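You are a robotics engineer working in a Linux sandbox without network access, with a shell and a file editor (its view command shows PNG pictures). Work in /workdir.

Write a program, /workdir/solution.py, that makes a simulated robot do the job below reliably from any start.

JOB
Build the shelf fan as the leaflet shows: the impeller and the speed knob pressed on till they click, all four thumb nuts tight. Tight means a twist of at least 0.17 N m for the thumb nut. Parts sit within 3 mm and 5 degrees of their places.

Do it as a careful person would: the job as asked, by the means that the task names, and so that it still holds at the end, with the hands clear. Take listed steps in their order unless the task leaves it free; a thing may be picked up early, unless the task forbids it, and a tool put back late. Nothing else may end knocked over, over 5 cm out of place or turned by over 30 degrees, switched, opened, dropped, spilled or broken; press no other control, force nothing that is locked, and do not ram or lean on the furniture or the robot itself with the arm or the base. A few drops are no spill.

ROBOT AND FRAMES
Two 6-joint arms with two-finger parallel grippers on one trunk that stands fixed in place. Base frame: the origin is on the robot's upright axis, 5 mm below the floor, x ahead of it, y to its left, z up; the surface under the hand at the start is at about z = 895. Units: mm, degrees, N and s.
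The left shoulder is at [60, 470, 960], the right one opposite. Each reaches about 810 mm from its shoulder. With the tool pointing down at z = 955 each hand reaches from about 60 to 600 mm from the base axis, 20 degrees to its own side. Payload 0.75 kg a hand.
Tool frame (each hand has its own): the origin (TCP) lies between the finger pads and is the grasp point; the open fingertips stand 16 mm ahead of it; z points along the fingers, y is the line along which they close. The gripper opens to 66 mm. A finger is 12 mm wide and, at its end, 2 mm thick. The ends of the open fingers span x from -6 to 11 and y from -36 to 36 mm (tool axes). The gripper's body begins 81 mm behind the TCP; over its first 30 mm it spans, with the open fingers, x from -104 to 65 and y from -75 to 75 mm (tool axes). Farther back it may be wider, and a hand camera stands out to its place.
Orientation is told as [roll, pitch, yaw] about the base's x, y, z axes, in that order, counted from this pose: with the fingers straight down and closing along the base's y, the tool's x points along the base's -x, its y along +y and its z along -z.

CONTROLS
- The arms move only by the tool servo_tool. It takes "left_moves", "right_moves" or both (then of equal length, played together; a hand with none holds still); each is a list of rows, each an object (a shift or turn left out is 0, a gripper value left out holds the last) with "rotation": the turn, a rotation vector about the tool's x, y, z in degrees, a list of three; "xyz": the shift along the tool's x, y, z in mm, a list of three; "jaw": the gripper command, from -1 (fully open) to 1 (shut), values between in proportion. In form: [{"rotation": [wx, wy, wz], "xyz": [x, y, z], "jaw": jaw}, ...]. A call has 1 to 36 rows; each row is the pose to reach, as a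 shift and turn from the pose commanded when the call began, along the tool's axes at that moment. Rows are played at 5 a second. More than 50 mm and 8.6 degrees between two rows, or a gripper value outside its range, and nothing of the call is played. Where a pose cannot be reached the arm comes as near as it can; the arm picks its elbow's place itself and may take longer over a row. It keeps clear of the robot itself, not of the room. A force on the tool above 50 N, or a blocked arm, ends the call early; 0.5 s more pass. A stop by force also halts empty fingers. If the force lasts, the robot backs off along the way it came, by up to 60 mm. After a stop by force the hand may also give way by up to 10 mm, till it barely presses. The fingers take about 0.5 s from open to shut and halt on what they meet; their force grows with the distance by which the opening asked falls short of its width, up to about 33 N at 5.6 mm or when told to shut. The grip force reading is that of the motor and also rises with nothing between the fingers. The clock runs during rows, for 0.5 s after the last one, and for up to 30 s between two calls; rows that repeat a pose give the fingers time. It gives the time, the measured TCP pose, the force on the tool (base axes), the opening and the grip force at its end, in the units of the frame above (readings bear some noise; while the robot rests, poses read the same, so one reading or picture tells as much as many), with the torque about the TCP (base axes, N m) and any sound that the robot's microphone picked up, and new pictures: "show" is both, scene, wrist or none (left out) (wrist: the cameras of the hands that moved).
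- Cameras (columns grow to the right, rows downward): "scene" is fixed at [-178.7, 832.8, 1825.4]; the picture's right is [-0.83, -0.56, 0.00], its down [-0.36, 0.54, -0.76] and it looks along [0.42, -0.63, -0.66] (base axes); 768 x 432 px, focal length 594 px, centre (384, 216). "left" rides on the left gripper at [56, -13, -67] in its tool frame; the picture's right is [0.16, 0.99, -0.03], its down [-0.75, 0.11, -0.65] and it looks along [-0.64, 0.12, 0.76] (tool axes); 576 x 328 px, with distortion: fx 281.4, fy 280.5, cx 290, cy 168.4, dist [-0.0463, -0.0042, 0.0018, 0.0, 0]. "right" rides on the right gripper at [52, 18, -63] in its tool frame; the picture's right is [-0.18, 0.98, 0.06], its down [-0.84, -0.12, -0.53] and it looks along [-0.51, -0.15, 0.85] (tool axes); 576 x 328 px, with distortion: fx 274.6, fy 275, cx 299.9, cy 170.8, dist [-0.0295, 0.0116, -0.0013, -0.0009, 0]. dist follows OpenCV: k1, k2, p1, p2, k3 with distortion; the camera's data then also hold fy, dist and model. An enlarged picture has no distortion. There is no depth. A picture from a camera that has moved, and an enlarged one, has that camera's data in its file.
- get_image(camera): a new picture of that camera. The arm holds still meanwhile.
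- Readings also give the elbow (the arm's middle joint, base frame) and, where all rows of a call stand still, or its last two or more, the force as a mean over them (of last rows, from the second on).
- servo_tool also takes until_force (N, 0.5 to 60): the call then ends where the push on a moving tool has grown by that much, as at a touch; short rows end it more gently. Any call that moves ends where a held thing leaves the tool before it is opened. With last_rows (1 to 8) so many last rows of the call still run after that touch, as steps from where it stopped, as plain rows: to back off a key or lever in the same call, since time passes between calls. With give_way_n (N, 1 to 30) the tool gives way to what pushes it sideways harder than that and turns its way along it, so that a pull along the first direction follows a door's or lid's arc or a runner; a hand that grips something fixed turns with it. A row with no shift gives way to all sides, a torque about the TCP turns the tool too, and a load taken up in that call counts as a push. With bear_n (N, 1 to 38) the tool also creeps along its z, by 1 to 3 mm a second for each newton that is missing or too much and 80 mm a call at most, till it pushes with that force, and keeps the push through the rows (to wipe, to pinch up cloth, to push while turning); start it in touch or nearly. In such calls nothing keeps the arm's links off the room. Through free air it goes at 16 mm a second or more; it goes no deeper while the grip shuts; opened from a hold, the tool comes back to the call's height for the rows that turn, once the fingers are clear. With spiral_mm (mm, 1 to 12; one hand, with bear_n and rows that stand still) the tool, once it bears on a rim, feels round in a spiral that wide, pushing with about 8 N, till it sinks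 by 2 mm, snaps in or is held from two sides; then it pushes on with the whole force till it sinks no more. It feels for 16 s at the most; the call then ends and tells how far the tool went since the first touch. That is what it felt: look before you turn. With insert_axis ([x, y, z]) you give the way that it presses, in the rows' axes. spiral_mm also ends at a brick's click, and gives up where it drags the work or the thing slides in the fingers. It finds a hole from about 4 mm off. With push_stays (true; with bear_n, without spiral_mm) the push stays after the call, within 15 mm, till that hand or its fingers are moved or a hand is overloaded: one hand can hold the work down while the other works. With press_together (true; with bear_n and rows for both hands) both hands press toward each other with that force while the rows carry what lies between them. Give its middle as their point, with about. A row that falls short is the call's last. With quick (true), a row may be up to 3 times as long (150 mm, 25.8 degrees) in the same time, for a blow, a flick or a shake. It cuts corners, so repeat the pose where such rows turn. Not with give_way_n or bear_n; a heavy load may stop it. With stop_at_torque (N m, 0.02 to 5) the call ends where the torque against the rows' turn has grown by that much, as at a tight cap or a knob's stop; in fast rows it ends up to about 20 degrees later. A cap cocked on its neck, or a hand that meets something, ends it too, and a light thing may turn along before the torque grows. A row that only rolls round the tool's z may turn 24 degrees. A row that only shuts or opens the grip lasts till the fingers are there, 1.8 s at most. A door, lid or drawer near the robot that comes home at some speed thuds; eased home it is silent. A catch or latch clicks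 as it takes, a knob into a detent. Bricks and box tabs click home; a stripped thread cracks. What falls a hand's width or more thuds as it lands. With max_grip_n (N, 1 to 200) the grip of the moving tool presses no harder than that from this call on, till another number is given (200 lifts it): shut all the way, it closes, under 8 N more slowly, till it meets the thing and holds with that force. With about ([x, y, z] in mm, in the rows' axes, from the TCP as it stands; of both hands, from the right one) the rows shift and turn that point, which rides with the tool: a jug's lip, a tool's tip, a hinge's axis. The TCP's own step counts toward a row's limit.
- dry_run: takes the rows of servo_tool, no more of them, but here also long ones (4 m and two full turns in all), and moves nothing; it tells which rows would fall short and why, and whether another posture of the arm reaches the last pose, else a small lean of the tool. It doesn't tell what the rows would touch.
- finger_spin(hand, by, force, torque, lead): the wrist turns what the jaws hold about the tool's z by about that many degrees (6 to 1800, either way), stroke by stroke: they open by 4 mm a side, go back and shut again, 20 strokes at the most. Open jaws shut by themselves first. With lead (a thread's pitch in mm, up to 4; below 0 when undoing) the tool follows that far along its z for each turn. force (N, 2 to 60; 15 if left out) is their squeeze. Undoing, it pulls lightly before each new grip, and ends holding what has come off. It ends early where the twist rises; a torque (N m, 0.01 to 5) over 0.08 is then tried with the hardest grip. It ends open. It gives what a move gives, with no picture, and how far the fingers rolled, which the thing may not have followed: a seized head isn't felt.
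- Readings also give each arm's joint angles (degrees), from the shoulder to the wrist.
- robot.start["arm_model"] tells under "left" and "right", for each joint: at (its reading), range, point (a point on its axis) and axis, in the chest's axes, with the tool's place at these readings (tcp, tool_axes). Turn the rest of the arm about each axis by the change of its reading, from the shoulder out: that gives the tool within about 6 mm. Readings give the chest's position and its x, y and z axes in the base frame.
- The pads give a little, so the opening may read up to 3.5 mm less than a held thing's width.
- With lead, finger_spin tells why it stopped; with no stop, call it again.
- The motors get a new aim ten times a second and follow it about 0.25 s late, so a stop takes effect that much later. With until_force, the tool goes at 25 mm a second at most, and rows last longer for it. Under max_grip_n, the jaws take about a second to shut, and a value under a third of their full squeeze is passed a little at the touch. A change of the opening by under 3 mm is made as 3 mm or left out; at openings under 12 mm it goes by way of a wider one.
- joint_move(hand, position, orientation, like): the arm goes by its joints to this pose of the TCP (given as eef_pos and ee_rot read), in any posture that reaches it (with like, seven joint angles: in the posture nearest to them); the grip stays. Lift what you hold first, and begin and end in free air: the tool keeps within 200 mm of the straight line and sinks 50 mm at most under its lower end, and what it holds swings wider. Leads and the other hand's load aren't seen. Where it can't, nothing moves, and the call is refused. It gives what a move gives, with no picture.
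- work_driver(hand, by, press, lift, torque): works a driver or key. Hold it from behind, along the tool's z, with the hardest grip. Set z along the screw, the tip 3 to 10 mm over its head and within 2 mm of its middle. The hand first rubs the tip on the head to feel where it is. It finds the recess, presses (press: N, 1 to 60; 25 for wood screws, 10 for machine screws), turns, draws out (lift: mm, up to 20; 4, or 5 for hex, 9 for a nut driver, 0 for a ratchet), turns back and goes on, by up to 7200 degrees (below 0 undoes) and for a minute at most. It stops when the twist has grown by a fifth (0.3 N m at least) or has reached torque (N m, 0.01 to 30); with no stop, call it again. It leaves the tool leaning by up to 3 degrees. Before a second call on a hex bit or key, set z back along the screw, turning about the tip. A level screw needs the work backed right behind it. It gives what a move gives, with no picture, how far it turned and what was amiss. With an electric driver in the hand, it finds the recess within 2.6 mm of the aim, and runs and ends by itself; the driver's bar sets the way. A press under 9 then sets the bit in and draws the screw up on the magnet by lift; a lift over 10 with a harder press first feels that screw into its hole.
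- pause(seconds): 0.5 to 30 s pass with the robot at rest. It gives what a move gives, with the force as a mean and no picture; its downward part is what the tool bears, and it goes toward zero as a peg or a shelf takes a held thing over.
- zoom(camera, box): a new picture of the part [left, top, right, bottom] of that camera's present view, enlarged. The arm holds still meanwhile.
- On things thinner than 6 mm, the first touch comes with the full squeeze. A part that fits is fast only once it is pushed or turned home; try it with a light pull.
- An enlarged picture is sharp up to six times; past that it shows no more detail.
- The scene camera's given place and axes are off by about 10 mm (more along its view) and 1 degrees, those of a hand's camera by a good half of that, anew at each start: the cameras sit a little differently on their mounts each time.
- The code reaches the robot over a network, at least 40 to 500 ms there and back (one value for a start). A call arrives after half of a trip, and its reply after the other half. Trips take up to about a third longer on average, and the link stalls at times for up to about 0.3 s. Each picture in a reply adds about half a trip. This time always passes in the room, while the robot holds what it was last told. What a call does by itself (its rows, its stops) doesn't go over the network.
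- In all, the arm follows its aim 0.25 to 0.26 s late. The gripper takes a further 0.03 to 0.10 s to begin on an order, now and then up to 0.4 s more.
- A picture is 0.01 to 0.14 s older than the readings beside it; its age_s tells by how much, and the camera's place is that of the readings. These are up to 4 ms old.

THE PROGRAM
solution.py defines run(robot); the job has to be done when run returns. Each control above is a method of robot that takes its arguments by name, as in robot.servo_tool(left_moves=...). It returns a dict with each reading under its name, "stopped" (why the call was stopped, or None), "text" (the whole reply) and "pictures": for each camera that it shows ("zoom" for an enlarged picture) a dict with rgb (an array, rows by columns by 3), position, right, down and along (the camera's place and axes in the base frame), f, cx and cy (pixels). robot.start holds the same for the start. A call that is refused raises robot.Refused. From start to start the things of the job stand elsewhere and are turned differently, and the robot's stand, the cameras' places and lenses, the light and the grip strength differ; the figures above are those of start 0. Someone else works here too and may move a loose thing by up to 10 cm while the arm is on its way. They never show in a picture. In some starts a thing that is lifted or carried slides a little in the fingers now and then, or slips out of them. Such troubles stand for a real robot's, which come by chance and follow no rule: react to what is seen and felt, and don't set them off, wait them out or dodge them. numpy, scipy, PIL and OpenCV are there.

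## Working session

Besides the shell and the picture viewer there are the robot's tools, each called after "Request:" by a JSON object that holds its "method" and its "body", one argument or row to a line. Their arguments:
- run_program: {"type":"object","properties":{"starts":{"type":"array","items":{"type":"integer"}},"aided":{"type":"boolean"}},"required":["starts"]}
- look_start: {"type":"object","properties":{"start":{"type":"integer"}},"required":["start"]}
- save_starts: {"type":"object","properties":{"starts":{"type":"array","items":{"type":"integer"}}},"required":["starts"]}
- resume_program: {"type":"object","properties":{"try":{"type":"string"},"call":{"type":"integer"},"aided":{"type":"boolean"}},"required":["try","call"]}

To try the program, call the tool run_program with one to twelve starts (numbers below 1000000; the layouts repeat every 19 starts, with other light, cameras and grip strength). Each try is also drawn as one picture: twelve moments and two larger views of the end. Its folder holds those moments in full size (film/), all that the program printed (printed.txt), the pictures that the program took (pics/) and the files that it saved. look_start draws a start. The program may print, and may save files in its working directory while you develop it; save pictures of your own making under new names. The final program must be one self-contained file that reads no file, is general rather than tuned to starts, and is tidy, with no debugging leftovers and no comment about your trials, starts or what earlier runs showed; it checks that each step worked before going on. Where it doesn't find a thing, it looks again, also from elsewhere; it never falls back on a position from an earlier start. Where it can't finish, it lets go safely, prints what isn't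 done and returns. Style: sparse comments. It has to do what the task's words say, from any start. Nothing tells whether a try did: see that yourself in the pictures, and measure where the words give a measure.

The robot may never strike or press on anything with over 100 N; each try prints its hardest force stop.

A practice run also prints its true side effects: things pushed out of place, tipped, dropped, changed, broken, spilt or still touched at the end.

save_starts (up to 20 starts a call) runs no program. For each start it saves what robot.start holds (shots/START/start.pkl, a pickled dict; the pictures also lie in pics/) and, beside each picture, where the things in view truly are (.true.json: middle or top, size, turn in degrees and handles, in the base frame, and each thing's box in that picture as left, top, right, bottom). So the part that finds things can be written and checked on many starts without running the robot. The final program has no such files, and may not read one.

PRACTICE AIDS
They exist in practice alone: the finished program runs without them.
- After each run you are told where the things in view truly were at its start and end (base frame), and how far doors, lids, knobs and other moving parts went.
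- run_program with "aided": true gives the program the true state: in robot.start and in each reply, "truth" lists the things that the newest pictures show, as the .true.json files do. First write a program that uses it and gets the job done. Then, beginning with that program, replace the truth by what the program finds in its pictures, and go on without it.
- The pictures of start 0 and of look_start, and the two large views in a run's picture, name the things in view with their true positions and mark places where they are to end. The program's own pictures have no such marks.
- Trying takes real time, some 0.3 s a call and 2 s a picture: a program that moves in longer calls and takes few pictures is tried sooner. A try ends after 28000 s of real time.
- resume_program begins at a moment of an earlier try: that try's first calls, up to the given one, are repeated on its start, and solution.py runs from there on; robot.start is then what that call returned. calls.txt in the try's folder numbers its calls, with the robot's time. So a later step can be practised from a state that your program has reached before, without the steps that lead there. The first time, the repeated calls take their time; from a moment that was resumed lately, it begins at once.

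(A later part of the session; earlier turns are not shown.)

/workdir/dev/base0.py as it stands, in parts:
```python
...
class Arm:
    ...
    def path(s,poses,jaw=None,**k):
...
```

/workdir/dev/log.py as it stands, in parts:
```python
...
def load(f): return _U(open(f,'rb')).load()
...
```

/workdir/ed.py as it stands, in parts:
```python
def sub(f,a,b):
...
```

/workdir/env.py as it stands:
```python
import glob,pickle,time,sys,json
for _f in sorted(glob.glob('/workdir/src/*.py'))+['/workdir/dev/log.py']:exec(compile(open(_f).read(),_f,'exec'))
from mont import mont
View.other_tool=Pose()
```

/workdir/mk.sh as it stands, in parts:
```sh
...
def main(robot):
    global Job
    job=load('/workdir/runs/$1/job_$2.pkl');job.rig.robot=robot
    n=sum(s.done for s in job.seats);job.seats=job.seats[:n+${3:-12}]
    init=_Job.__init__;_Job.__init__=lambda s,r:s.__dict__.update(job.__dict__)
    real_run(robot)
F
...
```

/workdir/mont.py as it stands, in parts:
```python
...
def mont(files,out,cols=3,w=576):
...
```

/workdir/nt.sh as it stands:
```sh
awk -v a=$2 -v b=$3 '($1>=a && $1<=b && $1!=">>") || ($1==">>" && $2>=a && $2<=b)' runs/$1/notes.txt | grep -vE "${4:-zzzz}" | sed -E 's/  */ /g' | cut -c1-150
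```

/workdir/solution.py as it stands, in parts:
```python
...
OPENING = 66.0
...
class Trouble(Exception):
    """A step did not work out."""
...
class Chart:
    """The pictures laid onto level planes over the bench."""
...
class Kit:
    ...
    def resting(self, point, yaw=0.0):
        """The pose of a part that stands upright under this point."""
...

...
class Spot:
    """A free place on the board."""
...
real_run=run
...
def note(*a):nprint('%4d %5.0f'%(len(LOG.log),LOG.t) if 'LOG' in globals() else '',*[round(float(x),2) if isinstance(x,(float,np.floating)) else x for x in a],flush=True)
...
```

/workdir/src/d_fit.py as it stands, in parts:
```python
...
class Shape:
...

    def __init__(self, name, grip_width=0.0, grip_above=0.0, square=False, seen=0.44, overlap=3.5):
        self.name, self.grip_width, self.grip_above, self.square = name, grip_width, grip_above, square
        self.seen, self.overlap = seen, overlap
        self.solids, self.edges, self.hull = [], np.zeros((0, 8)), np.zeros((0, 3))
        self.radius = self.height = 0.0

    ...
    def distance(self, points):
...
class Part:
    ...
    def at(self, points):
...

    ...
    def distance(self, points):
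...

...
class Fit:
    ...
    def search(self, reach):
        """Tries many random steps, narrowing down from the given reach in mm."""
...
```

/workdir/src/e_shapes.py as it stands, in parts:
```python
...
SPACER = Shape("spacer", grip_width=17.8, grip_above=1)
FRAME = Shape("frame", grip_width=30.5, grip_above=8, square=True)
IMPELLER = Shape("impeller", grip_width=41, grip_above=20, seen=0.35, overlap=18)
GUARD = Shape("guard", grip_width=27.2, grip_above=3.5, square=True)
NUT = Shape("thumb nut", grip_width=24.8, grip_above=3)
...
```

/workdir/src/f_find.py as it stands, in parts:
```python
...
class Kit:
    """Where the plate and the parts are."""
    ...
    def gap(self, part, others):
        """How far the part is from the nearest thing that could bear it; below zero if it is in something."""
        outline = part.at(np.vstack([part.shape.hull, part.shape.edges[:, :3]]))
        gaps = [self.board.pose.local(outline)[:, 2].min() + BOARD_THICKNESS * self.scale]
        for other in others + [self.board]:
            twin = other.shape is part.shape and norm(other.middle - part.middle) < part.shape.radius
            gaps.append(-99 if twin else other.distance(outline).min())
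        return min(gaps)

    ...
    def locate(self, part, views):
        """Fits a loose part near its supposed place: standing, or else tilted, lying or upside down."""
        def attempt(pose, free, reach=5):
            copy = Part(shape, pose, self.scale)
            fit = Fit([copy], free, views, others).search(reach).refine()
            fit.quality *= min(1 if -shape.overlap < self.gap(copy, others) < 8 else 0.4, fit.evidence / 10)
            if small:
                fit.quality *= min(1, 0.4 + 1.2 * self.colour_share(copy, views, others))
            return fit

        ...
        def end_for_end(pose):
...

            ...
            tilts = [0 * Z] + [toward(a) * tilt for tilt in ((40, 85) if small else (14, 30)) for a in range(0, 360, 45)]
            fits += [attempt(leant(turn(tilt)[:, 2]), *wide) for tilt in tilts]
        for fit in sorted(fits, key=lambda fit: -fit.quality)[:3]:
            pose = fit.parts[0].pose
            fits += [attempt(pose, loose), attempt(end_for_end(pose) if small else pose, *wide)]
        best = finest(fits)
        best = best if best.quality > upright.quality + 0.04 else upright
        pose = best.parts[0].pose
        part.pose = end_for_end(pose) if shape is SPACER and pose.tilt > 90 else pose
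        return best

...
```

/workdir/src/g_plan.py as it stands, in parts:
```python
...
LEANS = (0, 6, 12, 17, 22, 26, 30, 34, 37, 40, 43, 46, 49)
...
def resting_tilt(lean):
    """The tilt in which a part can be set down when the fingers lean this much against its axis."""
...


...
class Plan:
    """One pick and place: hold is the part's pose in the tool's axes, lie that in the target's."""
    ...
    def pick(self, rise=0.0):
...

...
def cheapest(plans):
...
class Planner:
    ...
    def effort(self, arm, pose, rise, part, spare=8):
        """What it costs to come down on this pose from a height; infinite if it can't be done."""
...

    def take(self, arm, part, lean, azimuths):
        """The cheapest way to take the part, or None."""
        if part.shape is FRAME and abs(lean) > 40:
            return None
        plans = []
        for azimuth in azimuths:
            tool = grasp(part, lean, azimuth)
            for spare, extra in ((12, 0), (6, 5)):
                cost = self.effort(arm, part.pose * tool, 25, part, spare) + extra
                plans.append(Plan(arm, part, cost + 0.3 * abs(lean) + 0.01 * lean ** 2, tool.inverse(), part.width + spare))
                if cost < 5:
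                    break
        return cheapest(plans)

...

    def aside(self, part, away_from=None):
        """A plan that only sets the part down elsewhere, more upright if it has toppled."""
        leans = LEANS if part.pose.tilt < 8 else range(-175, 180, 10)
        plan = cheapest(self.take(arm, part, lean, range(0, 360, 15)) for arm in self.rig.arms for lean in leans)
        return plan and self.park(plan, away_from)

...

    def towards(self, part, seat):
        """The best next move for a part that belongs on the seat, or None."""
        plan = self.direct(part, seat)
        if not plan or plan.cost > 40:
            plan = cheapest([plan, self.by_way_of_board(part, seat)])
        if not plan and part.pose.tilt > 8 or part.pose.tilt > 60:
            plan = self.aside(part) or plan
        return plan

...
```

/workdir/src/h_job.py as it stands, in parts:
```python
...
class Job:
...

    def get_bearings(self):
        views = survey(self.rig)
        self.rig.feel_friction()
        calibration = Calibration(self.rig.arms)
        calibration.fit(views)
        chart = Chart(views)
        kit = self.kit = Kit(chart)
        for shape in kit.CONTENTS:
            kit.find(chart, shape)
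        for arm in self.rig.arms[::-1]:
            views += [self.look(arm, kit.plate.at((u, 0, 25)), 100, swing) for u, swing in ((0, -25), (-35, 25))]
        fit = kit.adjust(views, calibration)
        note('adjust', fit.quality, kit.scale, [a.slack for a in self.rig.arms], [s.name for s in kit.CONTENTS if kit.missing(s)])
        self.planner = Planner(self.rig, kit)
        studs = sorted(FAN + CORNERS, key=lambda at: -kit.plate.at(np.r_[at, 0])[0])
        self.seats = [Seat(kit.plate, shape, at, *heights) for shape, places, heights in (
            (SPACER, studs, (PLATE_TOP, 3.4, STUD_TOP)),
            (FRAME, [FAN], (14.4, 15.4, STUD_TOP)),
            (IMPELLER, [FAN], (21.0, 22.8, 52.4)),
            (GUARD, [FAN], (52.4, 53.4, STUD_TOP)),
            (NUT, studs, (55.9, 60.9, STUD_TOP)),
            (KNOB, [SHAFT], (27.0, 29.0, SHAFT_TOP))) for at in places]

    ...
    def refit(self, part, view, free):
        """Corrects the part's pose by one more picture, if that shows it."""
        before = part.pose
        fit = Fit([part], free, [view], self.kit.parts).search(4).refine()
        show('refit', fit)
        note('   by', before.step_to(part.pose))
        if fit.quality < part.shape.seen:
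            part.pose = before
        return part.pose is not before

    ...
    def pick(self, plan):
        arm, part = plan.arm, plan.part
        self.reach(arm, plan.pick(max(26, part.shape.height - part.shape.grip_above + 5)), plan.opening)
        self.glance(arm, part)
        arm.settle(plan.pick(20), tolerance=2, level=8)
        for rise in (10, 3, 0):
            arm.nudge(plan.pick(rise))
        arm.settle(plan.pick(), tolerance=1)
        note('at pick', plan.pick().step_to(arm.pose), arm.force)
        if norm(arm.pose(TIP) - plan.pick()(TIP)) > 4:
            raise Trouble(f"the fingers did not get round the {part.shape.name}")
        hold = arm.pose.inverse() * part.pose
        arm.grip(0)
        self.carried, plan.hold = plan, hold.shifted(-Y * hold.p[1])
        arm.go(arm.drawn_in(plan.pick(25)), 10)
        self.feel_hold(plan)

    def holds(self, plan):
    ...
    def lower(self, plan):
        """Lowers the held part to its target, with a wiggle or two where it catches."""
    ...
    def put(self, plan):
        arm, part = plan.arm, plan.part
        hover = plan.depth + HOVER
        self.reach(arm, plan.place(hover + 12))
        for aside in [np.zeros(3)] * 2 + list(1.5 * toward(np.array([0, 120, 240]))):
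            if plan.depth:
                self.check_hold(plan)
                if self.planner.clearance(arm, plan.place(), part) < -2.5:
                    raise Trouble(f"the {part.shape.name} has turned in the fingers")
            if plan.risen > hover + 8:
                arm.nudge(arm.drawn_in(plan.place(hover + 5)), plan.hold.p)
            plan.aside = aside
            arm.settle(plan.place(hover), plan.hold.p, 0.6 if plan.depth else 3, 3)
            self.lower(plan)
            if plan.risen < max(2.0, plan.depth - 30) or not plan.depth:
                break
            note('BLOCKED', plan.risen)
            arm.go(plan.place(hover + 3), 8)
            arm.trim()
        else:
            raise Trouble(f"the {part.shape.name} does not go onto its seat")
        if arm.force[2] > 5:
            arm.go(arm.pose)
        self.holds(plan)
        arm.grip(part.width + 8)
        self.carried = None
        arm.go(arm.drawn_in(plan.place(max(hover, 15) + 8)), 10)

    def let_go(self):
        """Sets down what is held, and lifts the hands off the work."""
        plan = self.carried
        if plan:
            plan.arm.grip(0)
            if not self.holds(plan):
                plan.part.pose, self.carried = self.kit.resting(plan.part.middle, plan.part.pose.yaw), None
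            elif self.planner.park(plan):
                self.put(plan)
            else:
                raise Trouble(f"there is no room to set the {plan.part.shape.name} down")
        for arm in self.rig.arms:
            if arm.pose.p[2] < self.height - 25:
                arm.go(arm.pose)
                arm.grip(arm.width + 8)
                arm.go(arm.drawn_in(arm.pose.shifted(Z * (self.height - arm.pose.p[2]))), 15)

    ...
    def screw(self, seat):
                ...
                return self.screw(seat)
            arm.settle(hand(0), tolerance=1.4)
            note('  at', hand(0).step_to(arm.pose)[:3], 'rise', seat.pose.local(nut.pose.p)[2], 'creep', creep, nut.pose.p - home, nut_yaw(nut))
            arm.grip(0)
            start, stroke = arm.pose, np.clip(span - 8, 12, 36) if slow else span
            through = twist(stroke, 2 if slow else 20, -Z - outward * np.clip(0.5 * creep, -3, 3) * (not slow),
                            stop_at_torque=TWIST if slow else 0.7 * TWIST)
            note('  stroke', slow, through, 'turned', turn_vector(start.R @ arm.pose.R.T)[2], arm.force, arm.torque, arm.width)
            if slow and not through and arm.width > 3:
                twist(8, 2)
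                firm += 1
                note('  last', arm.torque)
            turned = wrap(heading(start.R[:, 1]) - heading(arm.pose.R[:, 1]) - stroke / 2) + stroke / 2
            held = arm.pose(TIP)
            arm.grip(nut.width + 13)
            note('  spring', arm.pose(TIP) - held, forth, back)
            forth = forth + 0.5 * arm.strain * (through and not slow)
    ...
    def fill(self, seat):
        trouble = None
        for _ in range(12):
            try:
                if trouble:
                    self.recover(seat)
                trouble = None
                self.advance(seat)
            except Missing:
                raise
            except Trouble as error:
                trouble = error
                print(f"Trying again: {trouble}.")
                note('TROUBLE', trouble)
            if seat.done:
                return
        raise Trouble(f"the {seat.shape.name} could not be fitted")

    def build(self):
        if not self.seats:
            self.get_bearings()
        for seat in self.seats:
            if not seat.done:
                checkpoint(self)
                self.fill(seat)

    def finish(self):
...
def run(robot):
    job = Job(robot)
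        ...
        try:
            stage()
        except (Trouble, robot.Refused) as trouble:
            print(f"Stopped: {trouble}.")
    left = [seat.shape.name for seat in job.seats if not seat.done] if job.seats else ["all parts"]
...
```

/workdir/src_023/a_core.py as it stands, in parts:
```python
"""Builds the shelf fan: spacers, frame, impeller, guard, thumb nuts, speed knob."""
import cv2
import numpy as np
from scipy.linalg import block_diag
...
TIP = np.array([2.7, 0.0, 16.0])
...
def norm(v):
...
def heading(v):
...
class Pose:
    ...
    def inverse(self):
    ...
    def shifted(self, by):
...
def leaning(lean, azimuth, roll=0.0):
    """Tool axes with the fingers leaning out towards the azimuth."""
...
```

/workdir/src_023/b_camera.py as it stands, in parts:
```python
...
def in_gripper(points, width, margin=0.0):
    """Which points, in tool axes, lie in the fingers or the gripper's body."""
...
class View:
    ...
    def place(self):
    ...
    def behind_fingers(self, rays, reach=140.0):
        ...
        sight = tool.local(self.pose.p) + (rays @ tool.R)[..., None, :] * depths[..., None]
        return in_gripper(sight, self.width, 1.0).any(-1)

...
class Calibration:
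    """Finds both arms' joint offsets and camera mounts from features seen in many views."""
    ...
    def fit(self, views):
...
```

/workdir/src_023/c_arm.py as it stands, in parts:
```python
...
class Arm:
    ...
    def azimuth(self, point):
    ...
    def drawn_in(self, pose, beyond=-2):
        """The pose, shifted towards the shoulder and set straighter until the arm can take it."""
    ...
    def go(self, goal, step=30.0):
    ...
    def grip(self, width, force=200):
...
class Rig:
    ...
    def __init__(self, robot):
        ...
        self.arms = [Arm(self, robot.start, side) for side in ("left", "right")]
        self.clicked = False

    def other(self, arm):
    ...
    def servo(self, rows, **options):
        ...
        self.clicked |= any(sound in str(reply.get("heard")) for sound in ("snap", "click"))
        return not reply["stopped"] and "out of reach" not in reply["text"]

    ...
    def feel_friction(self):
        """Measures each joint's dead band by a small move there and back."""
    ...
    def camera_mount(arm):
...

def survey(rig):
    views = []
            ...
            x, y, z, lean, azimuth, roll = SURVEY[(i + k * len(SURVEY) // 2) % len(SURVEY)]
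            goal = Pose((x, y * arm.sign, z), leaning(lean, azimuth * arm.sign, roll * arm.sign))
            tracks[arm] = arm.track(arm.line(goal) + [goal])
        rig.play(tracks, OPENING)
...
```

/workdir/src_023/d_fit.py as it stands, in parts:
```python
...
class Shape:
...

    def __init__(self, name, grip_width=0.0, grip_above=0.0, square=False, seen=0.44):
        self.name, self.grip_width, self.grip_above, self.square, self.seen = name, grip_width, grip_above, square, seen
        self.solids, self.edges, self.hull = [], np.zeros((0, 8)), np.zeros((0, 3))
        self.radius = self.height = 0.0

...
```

```bash
cd /workdir && cat > dr.py <<'E'
import sys,re
# compact story of each recovery
for d in sys.argv[1:]:
    print('##',d);out=[];on=False;last=None
    def flush():
        if out:
            s=' '.join(out);s=re.sub(r'(s- ){3,}',lambda m:'s-x%d '%(len(m.group(0))//3),s+' ');print(s)
        out.clear()
    for l in open(f'runs/{d}/notes.txt'):
        w=l.split()
        if len(w)<3 or w[0]=='>>':continue
        num=lambda s:[round(float(x)) for x in re.findall(r'-?\d+\.?\d*',s)]
        if w[2]=='===':flush();on=False
        elif w[2]=='DROP':flush();on=True;last=None;out.append('%s DROP %s %s'%(w[0],l.split('DROP')[1].split('[')[0].split()[-1],num(l.split('plate')[1])))
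        elif w[2]=='TROUBLE' and 'practice' not in l:on=True;out.append('!%s:%s'%(w[0],' '.join(w[3:]).replace('the ','')[-22:]))
        elif not on:continue
        elif w[2]=='true':
            t=num(l.split('true')[1])
            if t!=last and (not last or len(t)!=len(last) or max(abs(a-b) for a,b in zip(t,last))>2):out.append('T'+str(t).replace(' ',''))
            last=t
        elif w[2]=='inspect':out.append('i%s/%d'%(re.search(r'q (\S+)',l).group(1)[1:],float(re.search(r'tilt (\S+)',l).group(1))))
        elif w[2]=='search':out.append('s+' if 'array' in l else 's-')
        elif w[2]=='PLAN':out.append('P%s:%s%d'%(w[0],'Seat' if 'Seat' in l else 'Spot',float(re.search(r'lean (\S+)',l).group(1))))
        elif w[2]=='GAVE':out.append('GAVEUP')
    flush()
E
python dr.py 025_start85 025_start87 025_start90 025_start92
```

```text
## 025_start85
99 DROP spacer [16, 45, 97] i.75/0 T[581,-88,904,0] i.76/0 P117:Seat34 !122:d not get round spacer i.02/0 T[609,-80,903,19] s+ i.68/18 i.67/18 P152:Seat49 
196 DROP spacer [-186, 70, 101] i.29/172 T[592,119,903,90] s+ i.66/91 i.71/0 P215:Seat49 
!247:er is not where it was i.0/0 T[508,326,894,0] s+ i.7/0 i.7/0 P268:Spot17 
277 DROP spacer [-137, -87, 112] i.0/0 T[494,106,903,90] s+ i.62/90 i.63/90 P296:Spot115 i.69/89 P316:Spot65 i.69/89 P337:Spot65 i.69/89 P357:Spot65 i.68/89 P376:Spot65 i.7/89 P397:Spot65 i.7/89 P419:Spot55 i.71/0 P446:Spot17 i.73/0 P468:Seat17 
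547 DROP spacer [-267, 28, 127] i.0/0 T[584,231,903,90] s+ i.7/88 i.7/88 P566:Spot95 i.69/89 P592:Spot75 i.66/90 P618:Spot45 i.74/0 P645:Seat30 
818 DROP nut [36, 53, 109] i.11/122 T[607,-134,905,0] s+ i.7/1 i.61/0 P837:Seat34 
1006 DROP nut [-15, 54, 109] i.0/0 T[679,-77,895,0] s- s+ i.6/0 i.63/0 P1031:Seat49 
1249 DROP nut [24, -51, 89] i.07/31 T[480,-205,903,180] s+ i.43/0 s+ i.58/179 i.58/179 P1287:Spot135 i.68/90 P1310:Spot45 i.61/0 P1332:Seat17 
!1460:hand gets at thumb nut i.55/0 i.57/0 !1468:hand gets at thumb nut i.58/0 i.58/0 !1476:hand gets at thumb nut T[679,-77,895,0] s-x26 GAVEUP 
1665 DROP knob [76, -7, 104] i.0/0 T[532,-168,929,0] 
## 025_start87
69 DROP spacer [-243, -123, 128] i.0/0 T[370,181,908,90] s+ i.7/89 i.72/89 P88:Spot45 i.75/0 P110:Spot12 i.75/0 P133:Seat34 
181 DROP spacer [-262, 12, 112] i.02/0 T[537,230,905,0] s+ i.72/0 i.71/0 P200:Seat37 
250 DROP spacer [-132, -73, 93] i.01/0 T[465,-43,908,17] s+ i.74/17 i.74/17 P270:Seat17 
313 DROP spacer [-176, -51, 119] i.0/0 T[498,152,908,90] s+ i.6/89 i.6/89 i.69/0 P336:Spot17 i.7/90 i.67/0 P366:Spot0 i.69/90 P384:Spot45 i.74/0 P408:Seat26 
578 DROP nut [23, 47, 96] i.15/2 T[581,-104,914,90] s+ i.73/90 i.65/0 P606:Seat37 
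820 DROP nut [-49, -101, 100] i.69/0 T[421,-1,907,0] i.68/0 P830:Seat43 
1079 DROP nut [165, -79, 139] i.0/0 T[502,-214,907,180] s+ i.62/179 i.63/179 P1098:Spot135 i.6/90 P1125:Spot45 i.63/0 P1148:Seat22 
!1298:ut is not where it was i.25/84 T[600,-101,915,90] s+ i.64/89 i.61/91 P1316:Spot45 
1330 DROP nut [211, -111, 104] i.07/135 T[438,-240,909,39] s+ i.69/39 i.69/39 P1349:Seat37 !1364:was stopped on its way i.14/76 T[439,-240,907,0] s+ i.64/0 i.64/0 P1383:Seat37 
1546 DROP knob [69, -4, 66] i.0/0 T[501,-81,915,134] s+ i.55/134 i.54/134 !1577:and gets at speed knob i.55/134 i.55/133 !1585:and gets at speed knob i.54/134 i.53/134 !1593:and gets at speed knob s+ i.1/68 s+ i.16/68 s+ i.31/88 s+ i.45/0 i.43/0 !1637:ob is not where it was i.44/0 s+ i.31/162 s+ i.46/0 i.47/0 !1665:and gets at speed knob s+ i.29/162 s+ i.26/136 s+ i.19/112 s- s+ i.27/41 s- s+ i.1/133 s+ GAVEUP 
## 025_start90
69 DROP spacer [-227, 51, 107] i.07/87 T[597,272,913,90] s+ i.64/89 i.71/0 P88:Seat49 
135 DROP spacer [-105, 39, 111] i.2/72 T[595,142,911,0] s+ i.72/0 i.72/0 P154:Seat34 
199 DROP spacer [-38, -6, 110] i.08/138 T[567,77,914,0] s+ i.73/178 i.73/178 P218:Seat34 
309 DROP spacer [-129, -149, 128] i.04/87 T[465,7,913,90] s+ i.67/90 i.69/90 P328:Spot45 i.73/0 P349:Seat17 
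524 DROP nut [135, -86, 101] i.06/81 T[478,-125,913,0] s+ i.68/0 i.68/0 P544:Seat49 !560: sits badly in fingers i.64/0 i.64/0 P580:Seat49 
966 DROP nut [198, -125, 109] i.27/62 T[457,-186,913,0] s+ i.66/0 i.67/0 P985:Spot17 i.65/0 P1014:Seat37 
1214 DROP nut [38, -54, 98] i.13/90 T[516,-30,915,0] s+ i.71/1 i.72/1 P1233:Seat40 
1485 DROP nut [-50, -79, 108] i.08/60 T[478,57,913,0] s+ i.65/0 i.64/0 P1504:Seat22 
1691 DROP knob [65, -4, 95] i.0/0 T[592,-111,916,90] s+ i.56/89 i.56/89 !1719:and gets at speed knob i.56/89 i.57/89 !1727:and gets at speed knob i.57/90 i.56/89 P1735:Spot125 i.67/89 P1758:Spot55 i.69/0 P1779:Seat37 
1788 DROP knob [168, -30, 112] i.0/0 T[530,-158,916,89] s+ i.65/88 i.65/88 P1807:Spot45 i.67/0 P1828:Seat37 
1838 DROP knob [187, -41, 116] i.69/0 T[540,-174,914,0] i.7/0 P1847:Seat37 
## 025_start92
69 DROP spacer [-139, -14, 112] i.07/104 T[372,170,900,0,400,274,893,0,488,20,900,0,561,287,893,0] s+ i.73/0 i.73/0 P89:Seat40 
137 DROP spacer [-203, -131, 115] i.0/0 T[385,97,904,77,400,274,893,0,561,287,893,0] s- s+ i.26/77 s+ i.12/126 s- s- s+ i.27/77 s+ i.26/77 s-x15 i.74/0 P304:Spot12 i.71/0 P324:Seat22 
366 DROP spacer [-148, -15, 110] i.0/0 T[385,97,904,78,493,-12,900,0] s+ i.71/0 T[493,-12,900,0] i.31/120 i.71/0 P392:Seat26 
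715 DROP nut [218, 93, 111] i.07/67 T[592,-366,902,0] s+ i.61/0 i.61/0 P734:Seat37 
956 DROP nut [28, 8, 120] i.0/0 T[473,-280,902,180] s+ i.61/179 i.61/0 P975:Seat22 
1161 DROP nut [-82, -63, 104] i.09/92 T[423,-48,902,0] s+ i.63/0 i.63/0 P1189:Seat22 
1437 DROP nut [18, -56, 84] i.1/12 T[202,18,53,180] s-x4 s+ i.3/104 s-x14 
```

```bash
cd /workdir && cat > sc.py <<'E'
import sys,re,glob
import numpy as np
num=lambda s:[float(x) for x in re.findall(r'-?\d+\.?\d*',s)]
for d in sorted(x for a in sys.argv[1:] for x in glob.glob(f'runs/{a}*')):
    print('##',d);S=None
    def flush():
        if S and S['st']:
            y=np.array(S['yaw']);dy=(-np.diff(y)+60)%360-60 if len(y)>1 else []
            tail=''.join(('s' if a else 'f') if b else ('S' if a else 'F') for a,b,*_ in S['st']);k=len(tail)-len(tail.lstrip('f'))
            print(S['h'],'f*%d'%k+tail[k:],'nut',np.round(dy[-4:]).astype(int),'sum %.0f'%np.sum(dy),'tq',[s[3] for s in S['st'][-3:]],S['last'],'creep %.0f..%.0f'%(min(S['cr']),max(S['cr'])),'rise %.1f'%S['r'])
    for l in open(d+'/notes.txt'):
        w=l.split()
        if len(w)<3:continue
        if w[2]=='screw':flush();S=dict(h='%s %s %s %.0f'%(w[0],w[3][0],w[4],float(w[5])),st=[],last=[],yaw=[],cr=[])
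        elif w[2]=='at' and 'rise' in l:
            t=num(l.split('creep')[1]);S['cr'].append(t[0]);S['yaw']+=t[4:];S['r']=num(l.split('rise')[1])[0]
        elif w[2]=='stroke':t=num(l.split('turned')[1]);S['st'].append((w[3]!='0',w[4]=='True',t[0],t[6]))
        elif w[2]=='last':S['last'].append(num(l.split('last')[1])[2])
    flush()
E
python sc.py 025
```

```text
## runs/025_start85
863 r 43 100 f*19FSS nut [100 100  52  22] sum 1971 tq [-0.25, -0.26, -0.17] [0.39, 0.26] creep -2..1 rise 1.6
1055 l 49 70 f*27FSS nut [70 70 65  9] sum 1955 tq [-0.01, -0.24, -0.32] [0.21, 0.32] creep -4..2 rise 0.5
1355 r 12 150 f*13FSS nut [149 150  10   4] sum 1957 tq [-0.32, -0.3, -0.34] [0.35, 0.26] creep -1..2 rise 1.9
## runs/025_start87
627 r 49 100 f*22FsSS nut [89 40 13  6] sum 2181 tq [0.23, -0.17, -0.09] [0.19, 0.35] creep -1..1 rise 0.4
859 l 43 70 f*31FSsS nut [70 26  0  2] sum 2176 tq [-0.34, -0.15, -0.28] [0.06, 0.15] creep -2..1 rise 1.3
1171 r 17 120 f*17FSS nut [121 119 122  11] sum 2172 tq [-0.01, -0.28, -0.15] [0.37, 0.31] creep -2..0 rise 1.3
1412 l 30 120 f*17FSS nut [120 120 119  10] sum 2176 tq [-0.02, -0.3, -0.21] [0.37, 0.33] creep -1..1 rise 1.2
## runs/025_start90
602 l 49 40 f*50FsSsS nut [30 17  6  2] sum 2039 tq [-0.26, 0.15, -0.29] [0.41, 0.22] creep -0..2 rise 0.7
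1035 l 46 100 f*20FsSssS nut [7 4 2 1] sum 2045 tq [0.19, 0.22, -0.13] [0.41, 0.27] creep 1..4 rise 1.3
1254 l 43 100 f*20FsssFssSS nut [0 1 1 1] sum 2034 tq [0.21, 0.0, 0.07] [0.21, 0.25] creep 0..2 rise 1.8
1527 l 17 130 f*15FSsS nut [128  82   3   3] sum 2040 tq [-0.09, 0.22, -0.12] [0.37, 0.28] creep 1..5 rise 2.2
## runs/025_start92
768 r 46 100 f*27FSS nut [90 90 80  0] sum 2533 tq [-0.09, -0.16, -0.16] [-0.04, 0.19] creep -2..1 rise 2.2
1020 r 26 120 f*20FSS nut [120 120 115   1] sum 2527 tq [-0.22, 0.02, -0.14] [0.23, 0.23] creep -2..-1 rise 2.2
1237 r 17 120 f*21FssSS nut [14  4  1  1] sum 2533 tq [0.19, -0.05, -0.04] [0.25, 0.3] creep -0..3 rise 1.5
```

```bash
cd /workdir && python - <<'E'
from mont import mont
import glob
F=[f for p in ('85/d1468_insp*','87/d1577_insp*','90/d1719_insp*') for f in sorted(glob.glob('runs/025_start'+p))]+sorted(glob.glob('runs/025_start92/d015*insp*'))[:2]
mont(F,'pics/m.png',4,400)
E
ls runs/025_start87/inspect_15*.pkl runs/025_start90/inspect_17[01]*.pkl runs/025_start85/job_1456.pkl; python - <<'E'
import pickle,collections
s,L=pickle.load(open('/workdir/runs/025_start92/log.pkl','rb'))
print(collections.Counter(str(d.get('stopped'))[:60] for n,k,d in L))
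E
bash nt.sh 025_start85 119 123; bash nt.sh 025_start92 918 930 "settle|refit|by"; bash nt.sh 025_start90 552 561 settle
```

```text
runs/025_start85/job_1456.pkl
runs/025_start87/inspect_1563.pkl
runs/025_start87/inspect_1573.pkl
runs/025_start90/inspect_1705.pkl
runs/025_start90/inspect_1715.pkl
Counter({'None': 1567, 'stopped in row 3 (right hand): the torque grew by the amount': 4, 'stopped in row 8 (right hand): the torque grew by the amount': 1, 'stopped in row 21 (right hand): the torque grew by the amoun': 1, 'stopped in row 7 (right hand): the held thing left the tool;': 1, 'stopped in row 9 (right hand): the torque grew by the amount': 1, 'stopped in row 15 (right hand): the torque grew by the amoun': 1, 'stopped in row 13 (right hand): the torque grew by the amoun': 1})
 119 229 refit spacer q 0.63 ev 9.11 [586.44 -88.11 898.08] tilt 0.36 wob 0.59
 119 229 by [ 3.45 1.35 0.36 0. 0.02 -0. ]
 119 229 settle [-3.32 1.52 34.04] [-2.45 1.21 0.27]
 >> 121 stopped in row 20 (right hand): the arm was blocked (hand on something outside); the commanded pose is now the measured one
 122 243 settle [14.6 3.09 54.36] [-3.19 5.91 0.42]
 122 243 at pick [13.08 2.33 53.52 3.19 -5.91 -0.42] [ 0.5 -1.5 21.8]
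 122 243 TROUBLE the fingers did not get round the spacer
 921 2169 at [-0.02 0.38 0.3 ] rise 2.1 creep -2.09 [-0.57 -2.59 -4.68] -15.0
 923 2178 stroke 3 False turned 35.33 [ 2.4 1.4 -0.3] [-0.07 0.05 -0.16] 22.6
 >> 924 stopped in row 7 (right hand): the held thing left the tool; the commanded pose is now the measured one
 924 2180 last [-0.07 0.04 -0.04]
 925 2181 spring [-0.67 -0. -0.55] [-0.47 -1.66 1.61 -0.17 -0.82 0.3 ] [ 0.44 -1.66 2.14 -0.33 -1.43 -0.53]
 928 2185 at [-0.57 0.6 0.55] rise 2.25 creep 1.38 [ 1.47 0.39 -4.53] -15.0
 930 2188 stroke 3 False turned 4.36 [-5.4 -1.7 -0.6] [ 0.07 0.01 -0.16] 22.8
 556 1152 at pick [-1.22 0.14 -2.27 -2.01 -1.19 -0.22] [ 6. -6.4 0.3]
 560 1160 hold thumb nut q 0.39 ev 4.15 [619.53 15.3 969.45] tilt 0.67 wob 0.22
 560 1160 moved in hand [ 0.27 -1.45 -0.36 0.15 -0.83 -0. ] 21.7 0.39 0.19
 560 1160 TROUBLE the thumb nut sits badly in the fingers
```

View /workdir/pics/m.png

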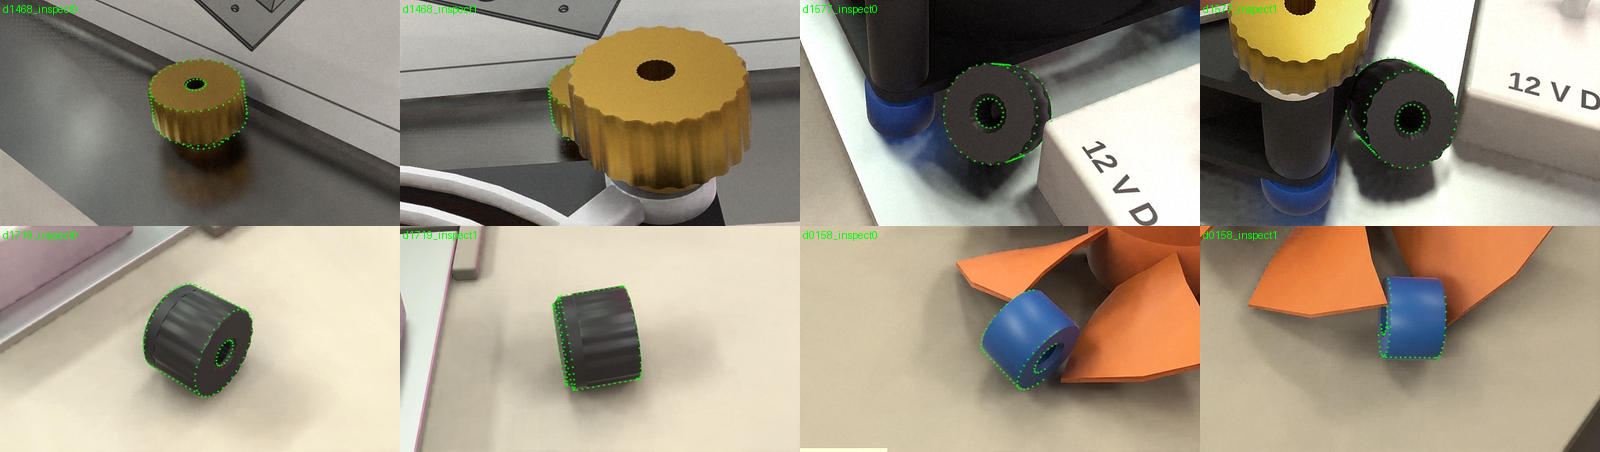

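```bash
cd /workdir && cat > /tmp/e.py <<'E'
import sys;sys.path.insert(0,'/workdir')
from ed import sub
sub('src/a_core.py','import cv2\n','from itertools import product\n\nimport cv2\n')
f='src/g_plan.py'
s=open('/workdir/'+f).read()
a=s.index('    def aside(');b=s.index('    def towards(')
s=s[:a]+'''    def pinches(self, part):
        """Ways to take a small part however the fingers fit, where no proper grip does."""
        hull = part.at(part.shape.hull) - part.middle
        for arm, lean, swing, depth in product(self.rig.arms, range(-20, 55, 5), range(-150, 151, 10), (11, 6)):
            R = leaning(lean, arm.azimuth(part.middle) + swing)
            pose = Pose(part.middle + Z * (hull[:, 2].max() - depth) - R @ TIP, R)
            opening = np.ptp(hull @ R[:, 1]) + 7
            cost = self.effort(arm, pose, 15, part, opening - part.width) + opening - 3 * depth
            yield Plan(arm, part, cost, pose.inverse() * part.pose, opening)

    def aside(self, part, away_from=None):
        """A plan that only sets the part down elsewhere, more upright if it has toppled."""
        leans = LEANS if part.pose.tilt < 8 else range(-175, 180, 10)
        plan = cheapest(self.take(arm, part, lean) for arm in self.rig.arms for lean in leans)
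        if not plan and part.shape in Kit.COLOURS:
            plan = cheapest(self.pinches(part))
        return plan and self.park(plan, away_from)

    def can_raise(self, part, pose):
        """Whether the part, lying like this, could be turned a quarter further upright."""
        now, part.pose = part.pose, pose
        plan, part.pose = cheapest(self.take(arm, part, pose.tilt - 45) for arm in self.rig.arms), now
        return plan is not None

    def park(self, plan, away_from=None):
        """Makes a free place within easy reach the plan's target."""
        arm, part, axis = plan.arm, plan.part, plan.hold.axis
        lean = heading(-axis[[2, 0]]) * (abs(axis[1]) < 0.7)
        lean = np.clip(lean - resting_tilt(lean), -43, 43)
        spots = [spot for spot in self.spots(part)
                 if away_from is None or norm(spot.pose.p - away_from) > part.shape.radius + 90]
        plan.target = None
        for spot in sorted(spots, key=lambda spot: abs(norm(spot.pose.p - arm.chain.shoulder) - 420))[:60]:
            ways = []
            for swing in range(-150, 151, 30):
                R = leaning(lean, arm.azimuth(spot.pose.p) - spot.pose.yaw + swing) @ plan.hold.R
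                lie = Pose(-Z * part.scale * (part.shape.hull @ R[2]).min(), R)
                ways.append((self.effort(arm, spot.pose * lie * plan.hold.inverse(), 25, part), lie))
            for cost, lie in sorted((way for way in ways if way[0] < 20), key=lambda way: way[0]):
                good = lie.tilt < 60 or self.can_raise(part, spot.pose * lie)
                if good or not plan.target:
                    plan.target, plan.lie = spot, lie
                if good:
                    return plan
        return plan.target and plan

'''+s[b:]
open('/workdir/'+f,'w').write(s)
sub(f,"def take(self, arm, part, lean, azimuths):","def take(self, arm, part, lean, azimuths=range(0, 360, 15)):")
f='src/f_find.py'
sub(f,"""            gaps.append(-99 if twin else other.distance(outline).min())
""","""            gap = other.distance(outline).min()
            between_blades = IMPELLER in (part.shape, other.shape) and -18 < gap < 0
            gaps.append(-99 if twin else 0 if between_blades else gap)
""")
sub(f,"-shape.overlap <","-3.5 <")
sub(f,"""        part.pose = end_for_end(pose) if shape is SPACER and pose.tilt > 90 else pose
""","""        averted = sum(pose.axis @ (view.pose.p - middle) for view in views) < 0
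        part.pose = end_for_end(pose) if shape is SPACER and averted else pose
""")
sub('src/d_fit.py',"""square=False, seen=0.44, overlap=3.5):
        self.name, self.grip_width, self.grip_above, self.square = name, grip_width, grip_above, square
        self.seen, self.overlap = seen, overlap
""","""square=False, seen=0.44):
        self.name, self.grip_width, self.grip_above, self.square, self.seen = name, grip_width, grip_above, square, seen
""")
sub('src/e_shapes.py',", overlap=18","")
f='src/h_job.py'
sub(f,"hold.shifted(-Y * hold.p[1])","hold.shifted(-Y * hold(Z * part.shape.height / 2)[1])")
sub(f,"        arm.grip(part.width + 8)\n","        arm.grip(max(part.width, arm.width + 1) + 8)\n")
sub(f,"if slow and not through and arm.width > 3:",'if slow and "torque" in self.rig.stop and arm.width > 3:')
f='src/c_arm.py'
sub(f,"        self.clicked = False\n",'        self.clicked, self.stop = False, ""\n')
sub(f,"""        return not reply["stopped"] and""","""        self.stop = reply["stopped"] or ""
        return not self.stop and""")
E
python /tmp/e.py; cat > /tmp/t4.py <<'E'
exec(open('env.py').read())
def rep(job,part):
    t=time.time();P=sorted((p for p in job.planner.pinches(part) if p.cost<np.inf),key=lambda p:p.cost)
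    plan=job.planner.aside(part)
    print(part.shape.name,len(P),plan and (plan.arm.side,round(plan.cost),round(180-plan.pick().tilt),round(plan.opening),plan.hold.axis,round(plan.lie.tilt),job.planner.can_raise(part,plan.target.pose*plan.lie)),'%.0fs'%(time.time()-t))
for f in ('87/inspect_1573','90/inspect_1715'):
    job,views,part,point=load(f'runs/025_start{f}.pkl');rep(job,part)
job=load('runs/025_start85/job_1456.pkl');rep(job,[p for p in job.loose if p.shape is NUT][0])
job,views,part,point=load(sorted(glob.glob('runs/025_start92/inspect_15*.pkl'))[0]);print(job.kit.locate(part,views).quality,part.pose.tilt);rep(job,part)
E
python /tmp/t4.py; python qs.py 022 | grep -i nut; python qs.py 025 024
```

```text
speed knob 28 ('right', 14, 20, 33, array([-0.04, -0.65,  0.76]), 139, True) 2s
speed knob 126 ('right', 193, 29, 33, array([0.91, 0.  , 0.42]), 90, True) 1s
thumb nut 1 ('right', 43, 50, 30, array([-0.77,  0.  , -0.64]), 7, True) 0s
('hold', 'thumb nut') 19 q hist [0 1 0 2 0 0 1 1 3 6 5] ev [3.1 6.4 8.9]
('inspect', 'thumb nut') 62 q hist [ 7  1  7  5  1  0  2  1  9 28  1] ev [ 0.   2.9 11.4]
('refit', 'thumb nut') 260 q hist [  6   0   0   0   1   0   0   3   9  61 180] ev [ 1.5 13.6 14.8]
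('group', 'wall plate') 181 q hist [32 11 14  0  7 15 28 32 19 20  3] ev [41.2 53.8 81. ]
('hold', 'frame') 13 q hist [0 0 0 0 0 0 2 4 4 3 0] ev [20.2 24.9 31.4]
('hold', 'guard') 6 q hist [0 0 0 0 0 0 0 1 3 1 1] ev [44.7 50.  57.6]
('hold', 'impeller') 7 q hist [0 0 0 0 0 2 3 2 0 0 0] ev [8.9 8.9 9.6]
('hold', 'spacer') 60 q hist [ 0  0  0  0  0  0  4  7 10 26 13] ev [ 1.6  6.8 10.2]
('hold', 'speed knob') 4 q hist [0 0 0 0 0 1 1 0 1 1 0] ev [7.7 8.  9.4]
('hold', 'thumb nut') 29 q hist [0 0 0 1 0 2 3 3 8 7 5] ev [3.8 6.5 9.8]
('inspect', 'frame') 23 q hist [ 1  0  0  0  0  0  0  0  9 11  2] ev [ 11.  127.1 139.2]
('inspect', 'guard') 15 q hist [ 2  0  0  0  0  0  0  0  0  0 13] ev [  3.5  91.3 221. ]
('inspect', 'impeller') 31 q hist [4 1 3 2 2 0 0 4 8 6 1] ev [ 5.2 10.6 28.4]
('inspect', 'spacer') 116 q hist [17  7  1  0  0  0  0  1  7 19 64] ev [ 0.   6.3 34.4]
('inspect', 'speed knob') 40 q hist [8 3 2 0 2 3 3 9 0 9 1] ev [ 0.   3.7 21.9]
('inspect', 'thumb nut') 81 q hist [14  3  1  0  1  0  0  8 29 20  5] ev [ 0.   8.3 26.1]
('refit', 'frame') 26 q hist [ 0  0  0  0  0  0  0  2  6 13  5] ev [38.4 44.3 56.4]
('refit', 'guard') 16 q hist [1 0 0 0 0 0 1 0 1 7 6] ev [ 7.9 66.  79.1]
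('refit', 'impeller') 38 q hist [ 9  0  1  0  1  3  2  4  6 10  2] ev [ 0.6  2.1 14.4]
('refit', 'spacer') 107 q hist [ 8  0  0  0  0  0  0  0 14 21 64] ev [ 0.2 10.7 16.7]
('refit', 'speed knob') 20 q hist [9 0 0 0 0 0 0 2 1 7 1] ev [ 1.3  1.6 12.2]
('refit', 'thumb nut') 457 q hist [ 12   0   0   0   0   0   1   3  52 251 138] ev [ 0.7 13.5 16.3]Traceback (most recent call last):
  File "/tmp/t4.py", line 9, in <module>
    job,views,part,point=load(sorted(glob.glob('runs/025_start92/inspect_15*.pkl'))[0]);print(job.kit.locate(part,views).quality,part.pose.tilt);rep(job,part)
                              ~~~~~~~~~~~~~~~~~~~~~~~~~~~~~~~~~~~~~~~~~~~~~~~~~~~~~^^^
IndexError: list index out of range
```

```bash
cd /workdir && python - <<'E'
from mont import mont
import glob,re
R=[]
for f in glob.glob('runs/02[45]_*/notes.txt'):
    for l in open(f):
        w=l.split()
        if len(w)>3 and w[2]=='hold':R.append((float(re.search(r'q (\S+)',l).group(1)),f.replace('notes.txt','d%04d_hold0.jpg'%int(w[0]))))
R.sort();print([(q,f[14:22]) for q,f in R[:8]]);mont([f for q,f in R[:8]],'pics/m.png',4,400)
E
```

```text
[(0.39, '90/d0560'), (0.45, '92/d0644'), (0.46, '79/d0411'), (0.46, '90/d1514'), (0.48, '90/d1026'), (0.48, '90/d1862'), (0.5, '85/d0546'), (0.5, '90/d0426')]
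```

View /workdir/pics/m.png

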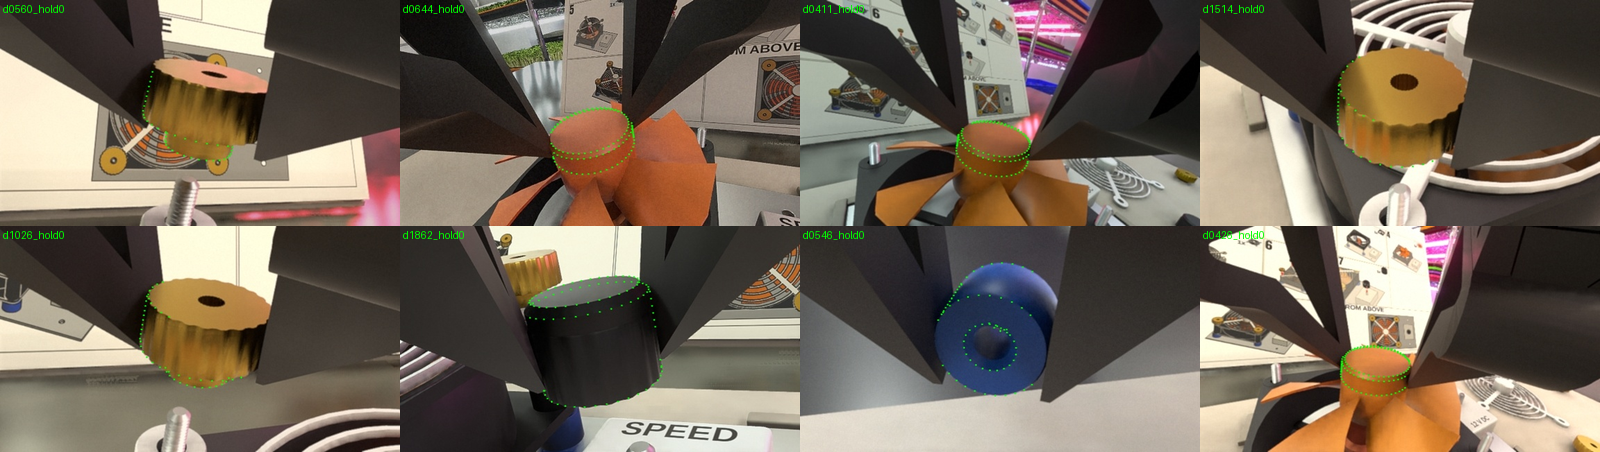

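View /workdir/runs/025_start90/d1026_hold0.jpg

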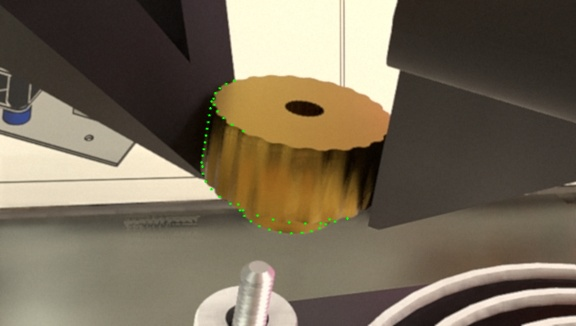

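```bash
cd /workdir && python - <<'E'
exec(open('env.py').read())
for d in sorted(glob.glob('runs/02[45]_*')):
    job=load(d+'/job_55.pkl');print(d[-2:],*[a.calibration[10:13].round(1) for a in job.rig.arms],*[job.rig.camera_mount(a).p.round(0) for a in job.rig.arms])
E
```

```text
77 [  1.1  -2.7 -14.6] [-1.5 -1.  -1.1] [ 60. -20. -73.] [ 49.   7. -62.]
79 [-6.4  6.2  7.7] [3.  1.9 5.4] [ 40. -15. -65.] [ 52.  16. -65.]
82 [-0.7 -0.2 -2.5] [-3.5  4.   1.9] [ 48. -11. -66.] [ 47.  14. -64.]
84 [-1.5  4.7 15.9] [3.8 1.2 6.9] [ 31. -11. -52.] [ 42.  11. -63.]
85 [ -0.9  -2.  -10.9] [-0.9  0.2 -5.2] [ 60. -19. -73.] [ 49.  16. -72.]
87 [ -0.8  -7.  -11.2] [ 0.6 -2.   5.7] [ 55. -17. -65.] [ 43.  15. -60.]
90 [-7.2  3.6 -2.4] [-1.4 -2.8 19.5] [ 42. -23. -68.] [ 47.  12. -49.]
92 [-2.  -4.7 -9.4] [ 0.5  4.4 -1.9] [ 60. -13. -68.] [ 47.   8. -68.]
```

```bash
cd /workdir && cat > /tmp/e.py <<'E'
import sys;sys.path.insert(0,'/workdir')
from ed import sub
sub('src/b_camera.py',"in_gripper(sight, self.width, 1.0)","in_gripper(sight, min(self.width + 5, OPENING), 1.0)")
f='src/h_job.py'
sub(f,"""        if fit.quality < part.shape.seen:
            raise Trouble(f"the {part.shape.name} sits badly""","""        if fit.quality < 0.9 * part.shape.seen:
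            raise Trouble(f"the {part.shape.name} sits badly""")
sub(f,"""    def get_bearings(self):
        views = survey(self.rig)
        self.rig.feel_friction()
        calibration = Calibration(self.rig.arms)
        calibration.fit(views)
        chart = Chart(views)
        kit = self.kit = Kit(chart)
""","""    def get_bearings(self, shift=0.0):
        views, calibration = survey(self.rig, shift), Calibration(self.rig.arms)
        calibration.fit(views)
        chart = Chart(views)
        kit = self.kit = Kit(chart)
        self.rig.feel_friction()
""")
sub(f,"""        if not self.seats:
            self.get_bearings()
""","""        try:
            self.get_bearings()
        except Trouble as trouble:
            print(f"Looking again from elsewhere: {trouble}.")
            self.get_bearings(20 * X + 15 * Z)
""")
sub(f,"            except Trouble as error:","            except (Trouble, self.rig.robot.Refused) as error:")
sub(f,'''            elif self.planner.park(plan):
                self.put(plan)
            else:
                raise Trouble(f"there is no room to set the {plan.part.shape.name} down")
''','''            elif self.planner.park(plan):
                self.put(plan)
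            else:
                plan.target, plan.lie = Spot(self.kit.resting(plan.part.pose.p)), Pose()
                plan.lie.R = plan.target.pose.R.T @ plan.part.pose.R
                self.lower(plan)
                self.release(plan)
''')
sub(f,'''        if arm.force[2] > 5:
            arm.go(arm.pose)
        self.holds(plan)
        arm.grip(max(part.width, arm.width + 1) + 8)
        self.carried = None
        arm.go(arm.drawn_in(plan.place(max(hover, 15) + 8)), 10)
''','''        self.release(plan)
        arm.go(arm.drawn_in(plan.place(max(hover, 15) + 8)), 10)

    def release(self, plan):
        arm = plan.arm
        if arm.force[2] > 5:
            arm.go(arm.pose)
        self.holds(plan)
        arm.grip(max(plan.part.width, arm.width + 1) + 8)
        self.carried = None
''')
sub(f,"        except (Trouble, robot.Refused) as trouble:\n            print(f\"Stopped","        except Exception as trouble:\n            note('STOPPED', __import__('traceback').format_exc())\n            print(f\"Stopped")
f='src/c_arm.py'
sub(f,"def survey(rig):","def survey(rig, shift):")
sub(f,"roll * arm.sign))\n","roll * arm.sign)).shifted(shift)\n")
sub('mk.sh',"    real_run(robot)","    _Job.get_bearings=lambda s:0\n    real_run(robot)")
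E
python /tmp/e.py; bash mk.sh; echo "LIMIT=3300" >> solution.py; python -m py_compile solution.py; python t_plan.py 19 24 2>&1 | tail -30 | cut -c1-200
```

```text
19 19s spa:dL26/17 spa:dL40/39 spa:dL6/5 spa:dL46/59^18 fra:dL26/15 imp:dL26/15 [L26 120] gua:dR43/51 nut:dL40/31 [L34 120] nut:dL43/37 [L43 80] nut:dR49/56 [L0 220] nut:dR30/24 [L26 120] kno:dR26/18 
Traceback (most recent call last):
  File "/workdir/t_plan.py", line 22, in <module>
    kit=kit_of(n);P=Planner(rig,kit);t0=time.time();out=[]
  File "/workdir/t_plan.py", line 7, in kit_of
    for t in json.load(open(f'shots/{s}/pics/000_{c}.true.json'))['things']:
                       ~~~~^^^^^^^^^^^^^^^^^^^^^^^^^^^^^^^^^^^^^
FileNotFoundError: [Errno 2] No such file or directory: 'shots/24/pics/000_scene.true.json'
```

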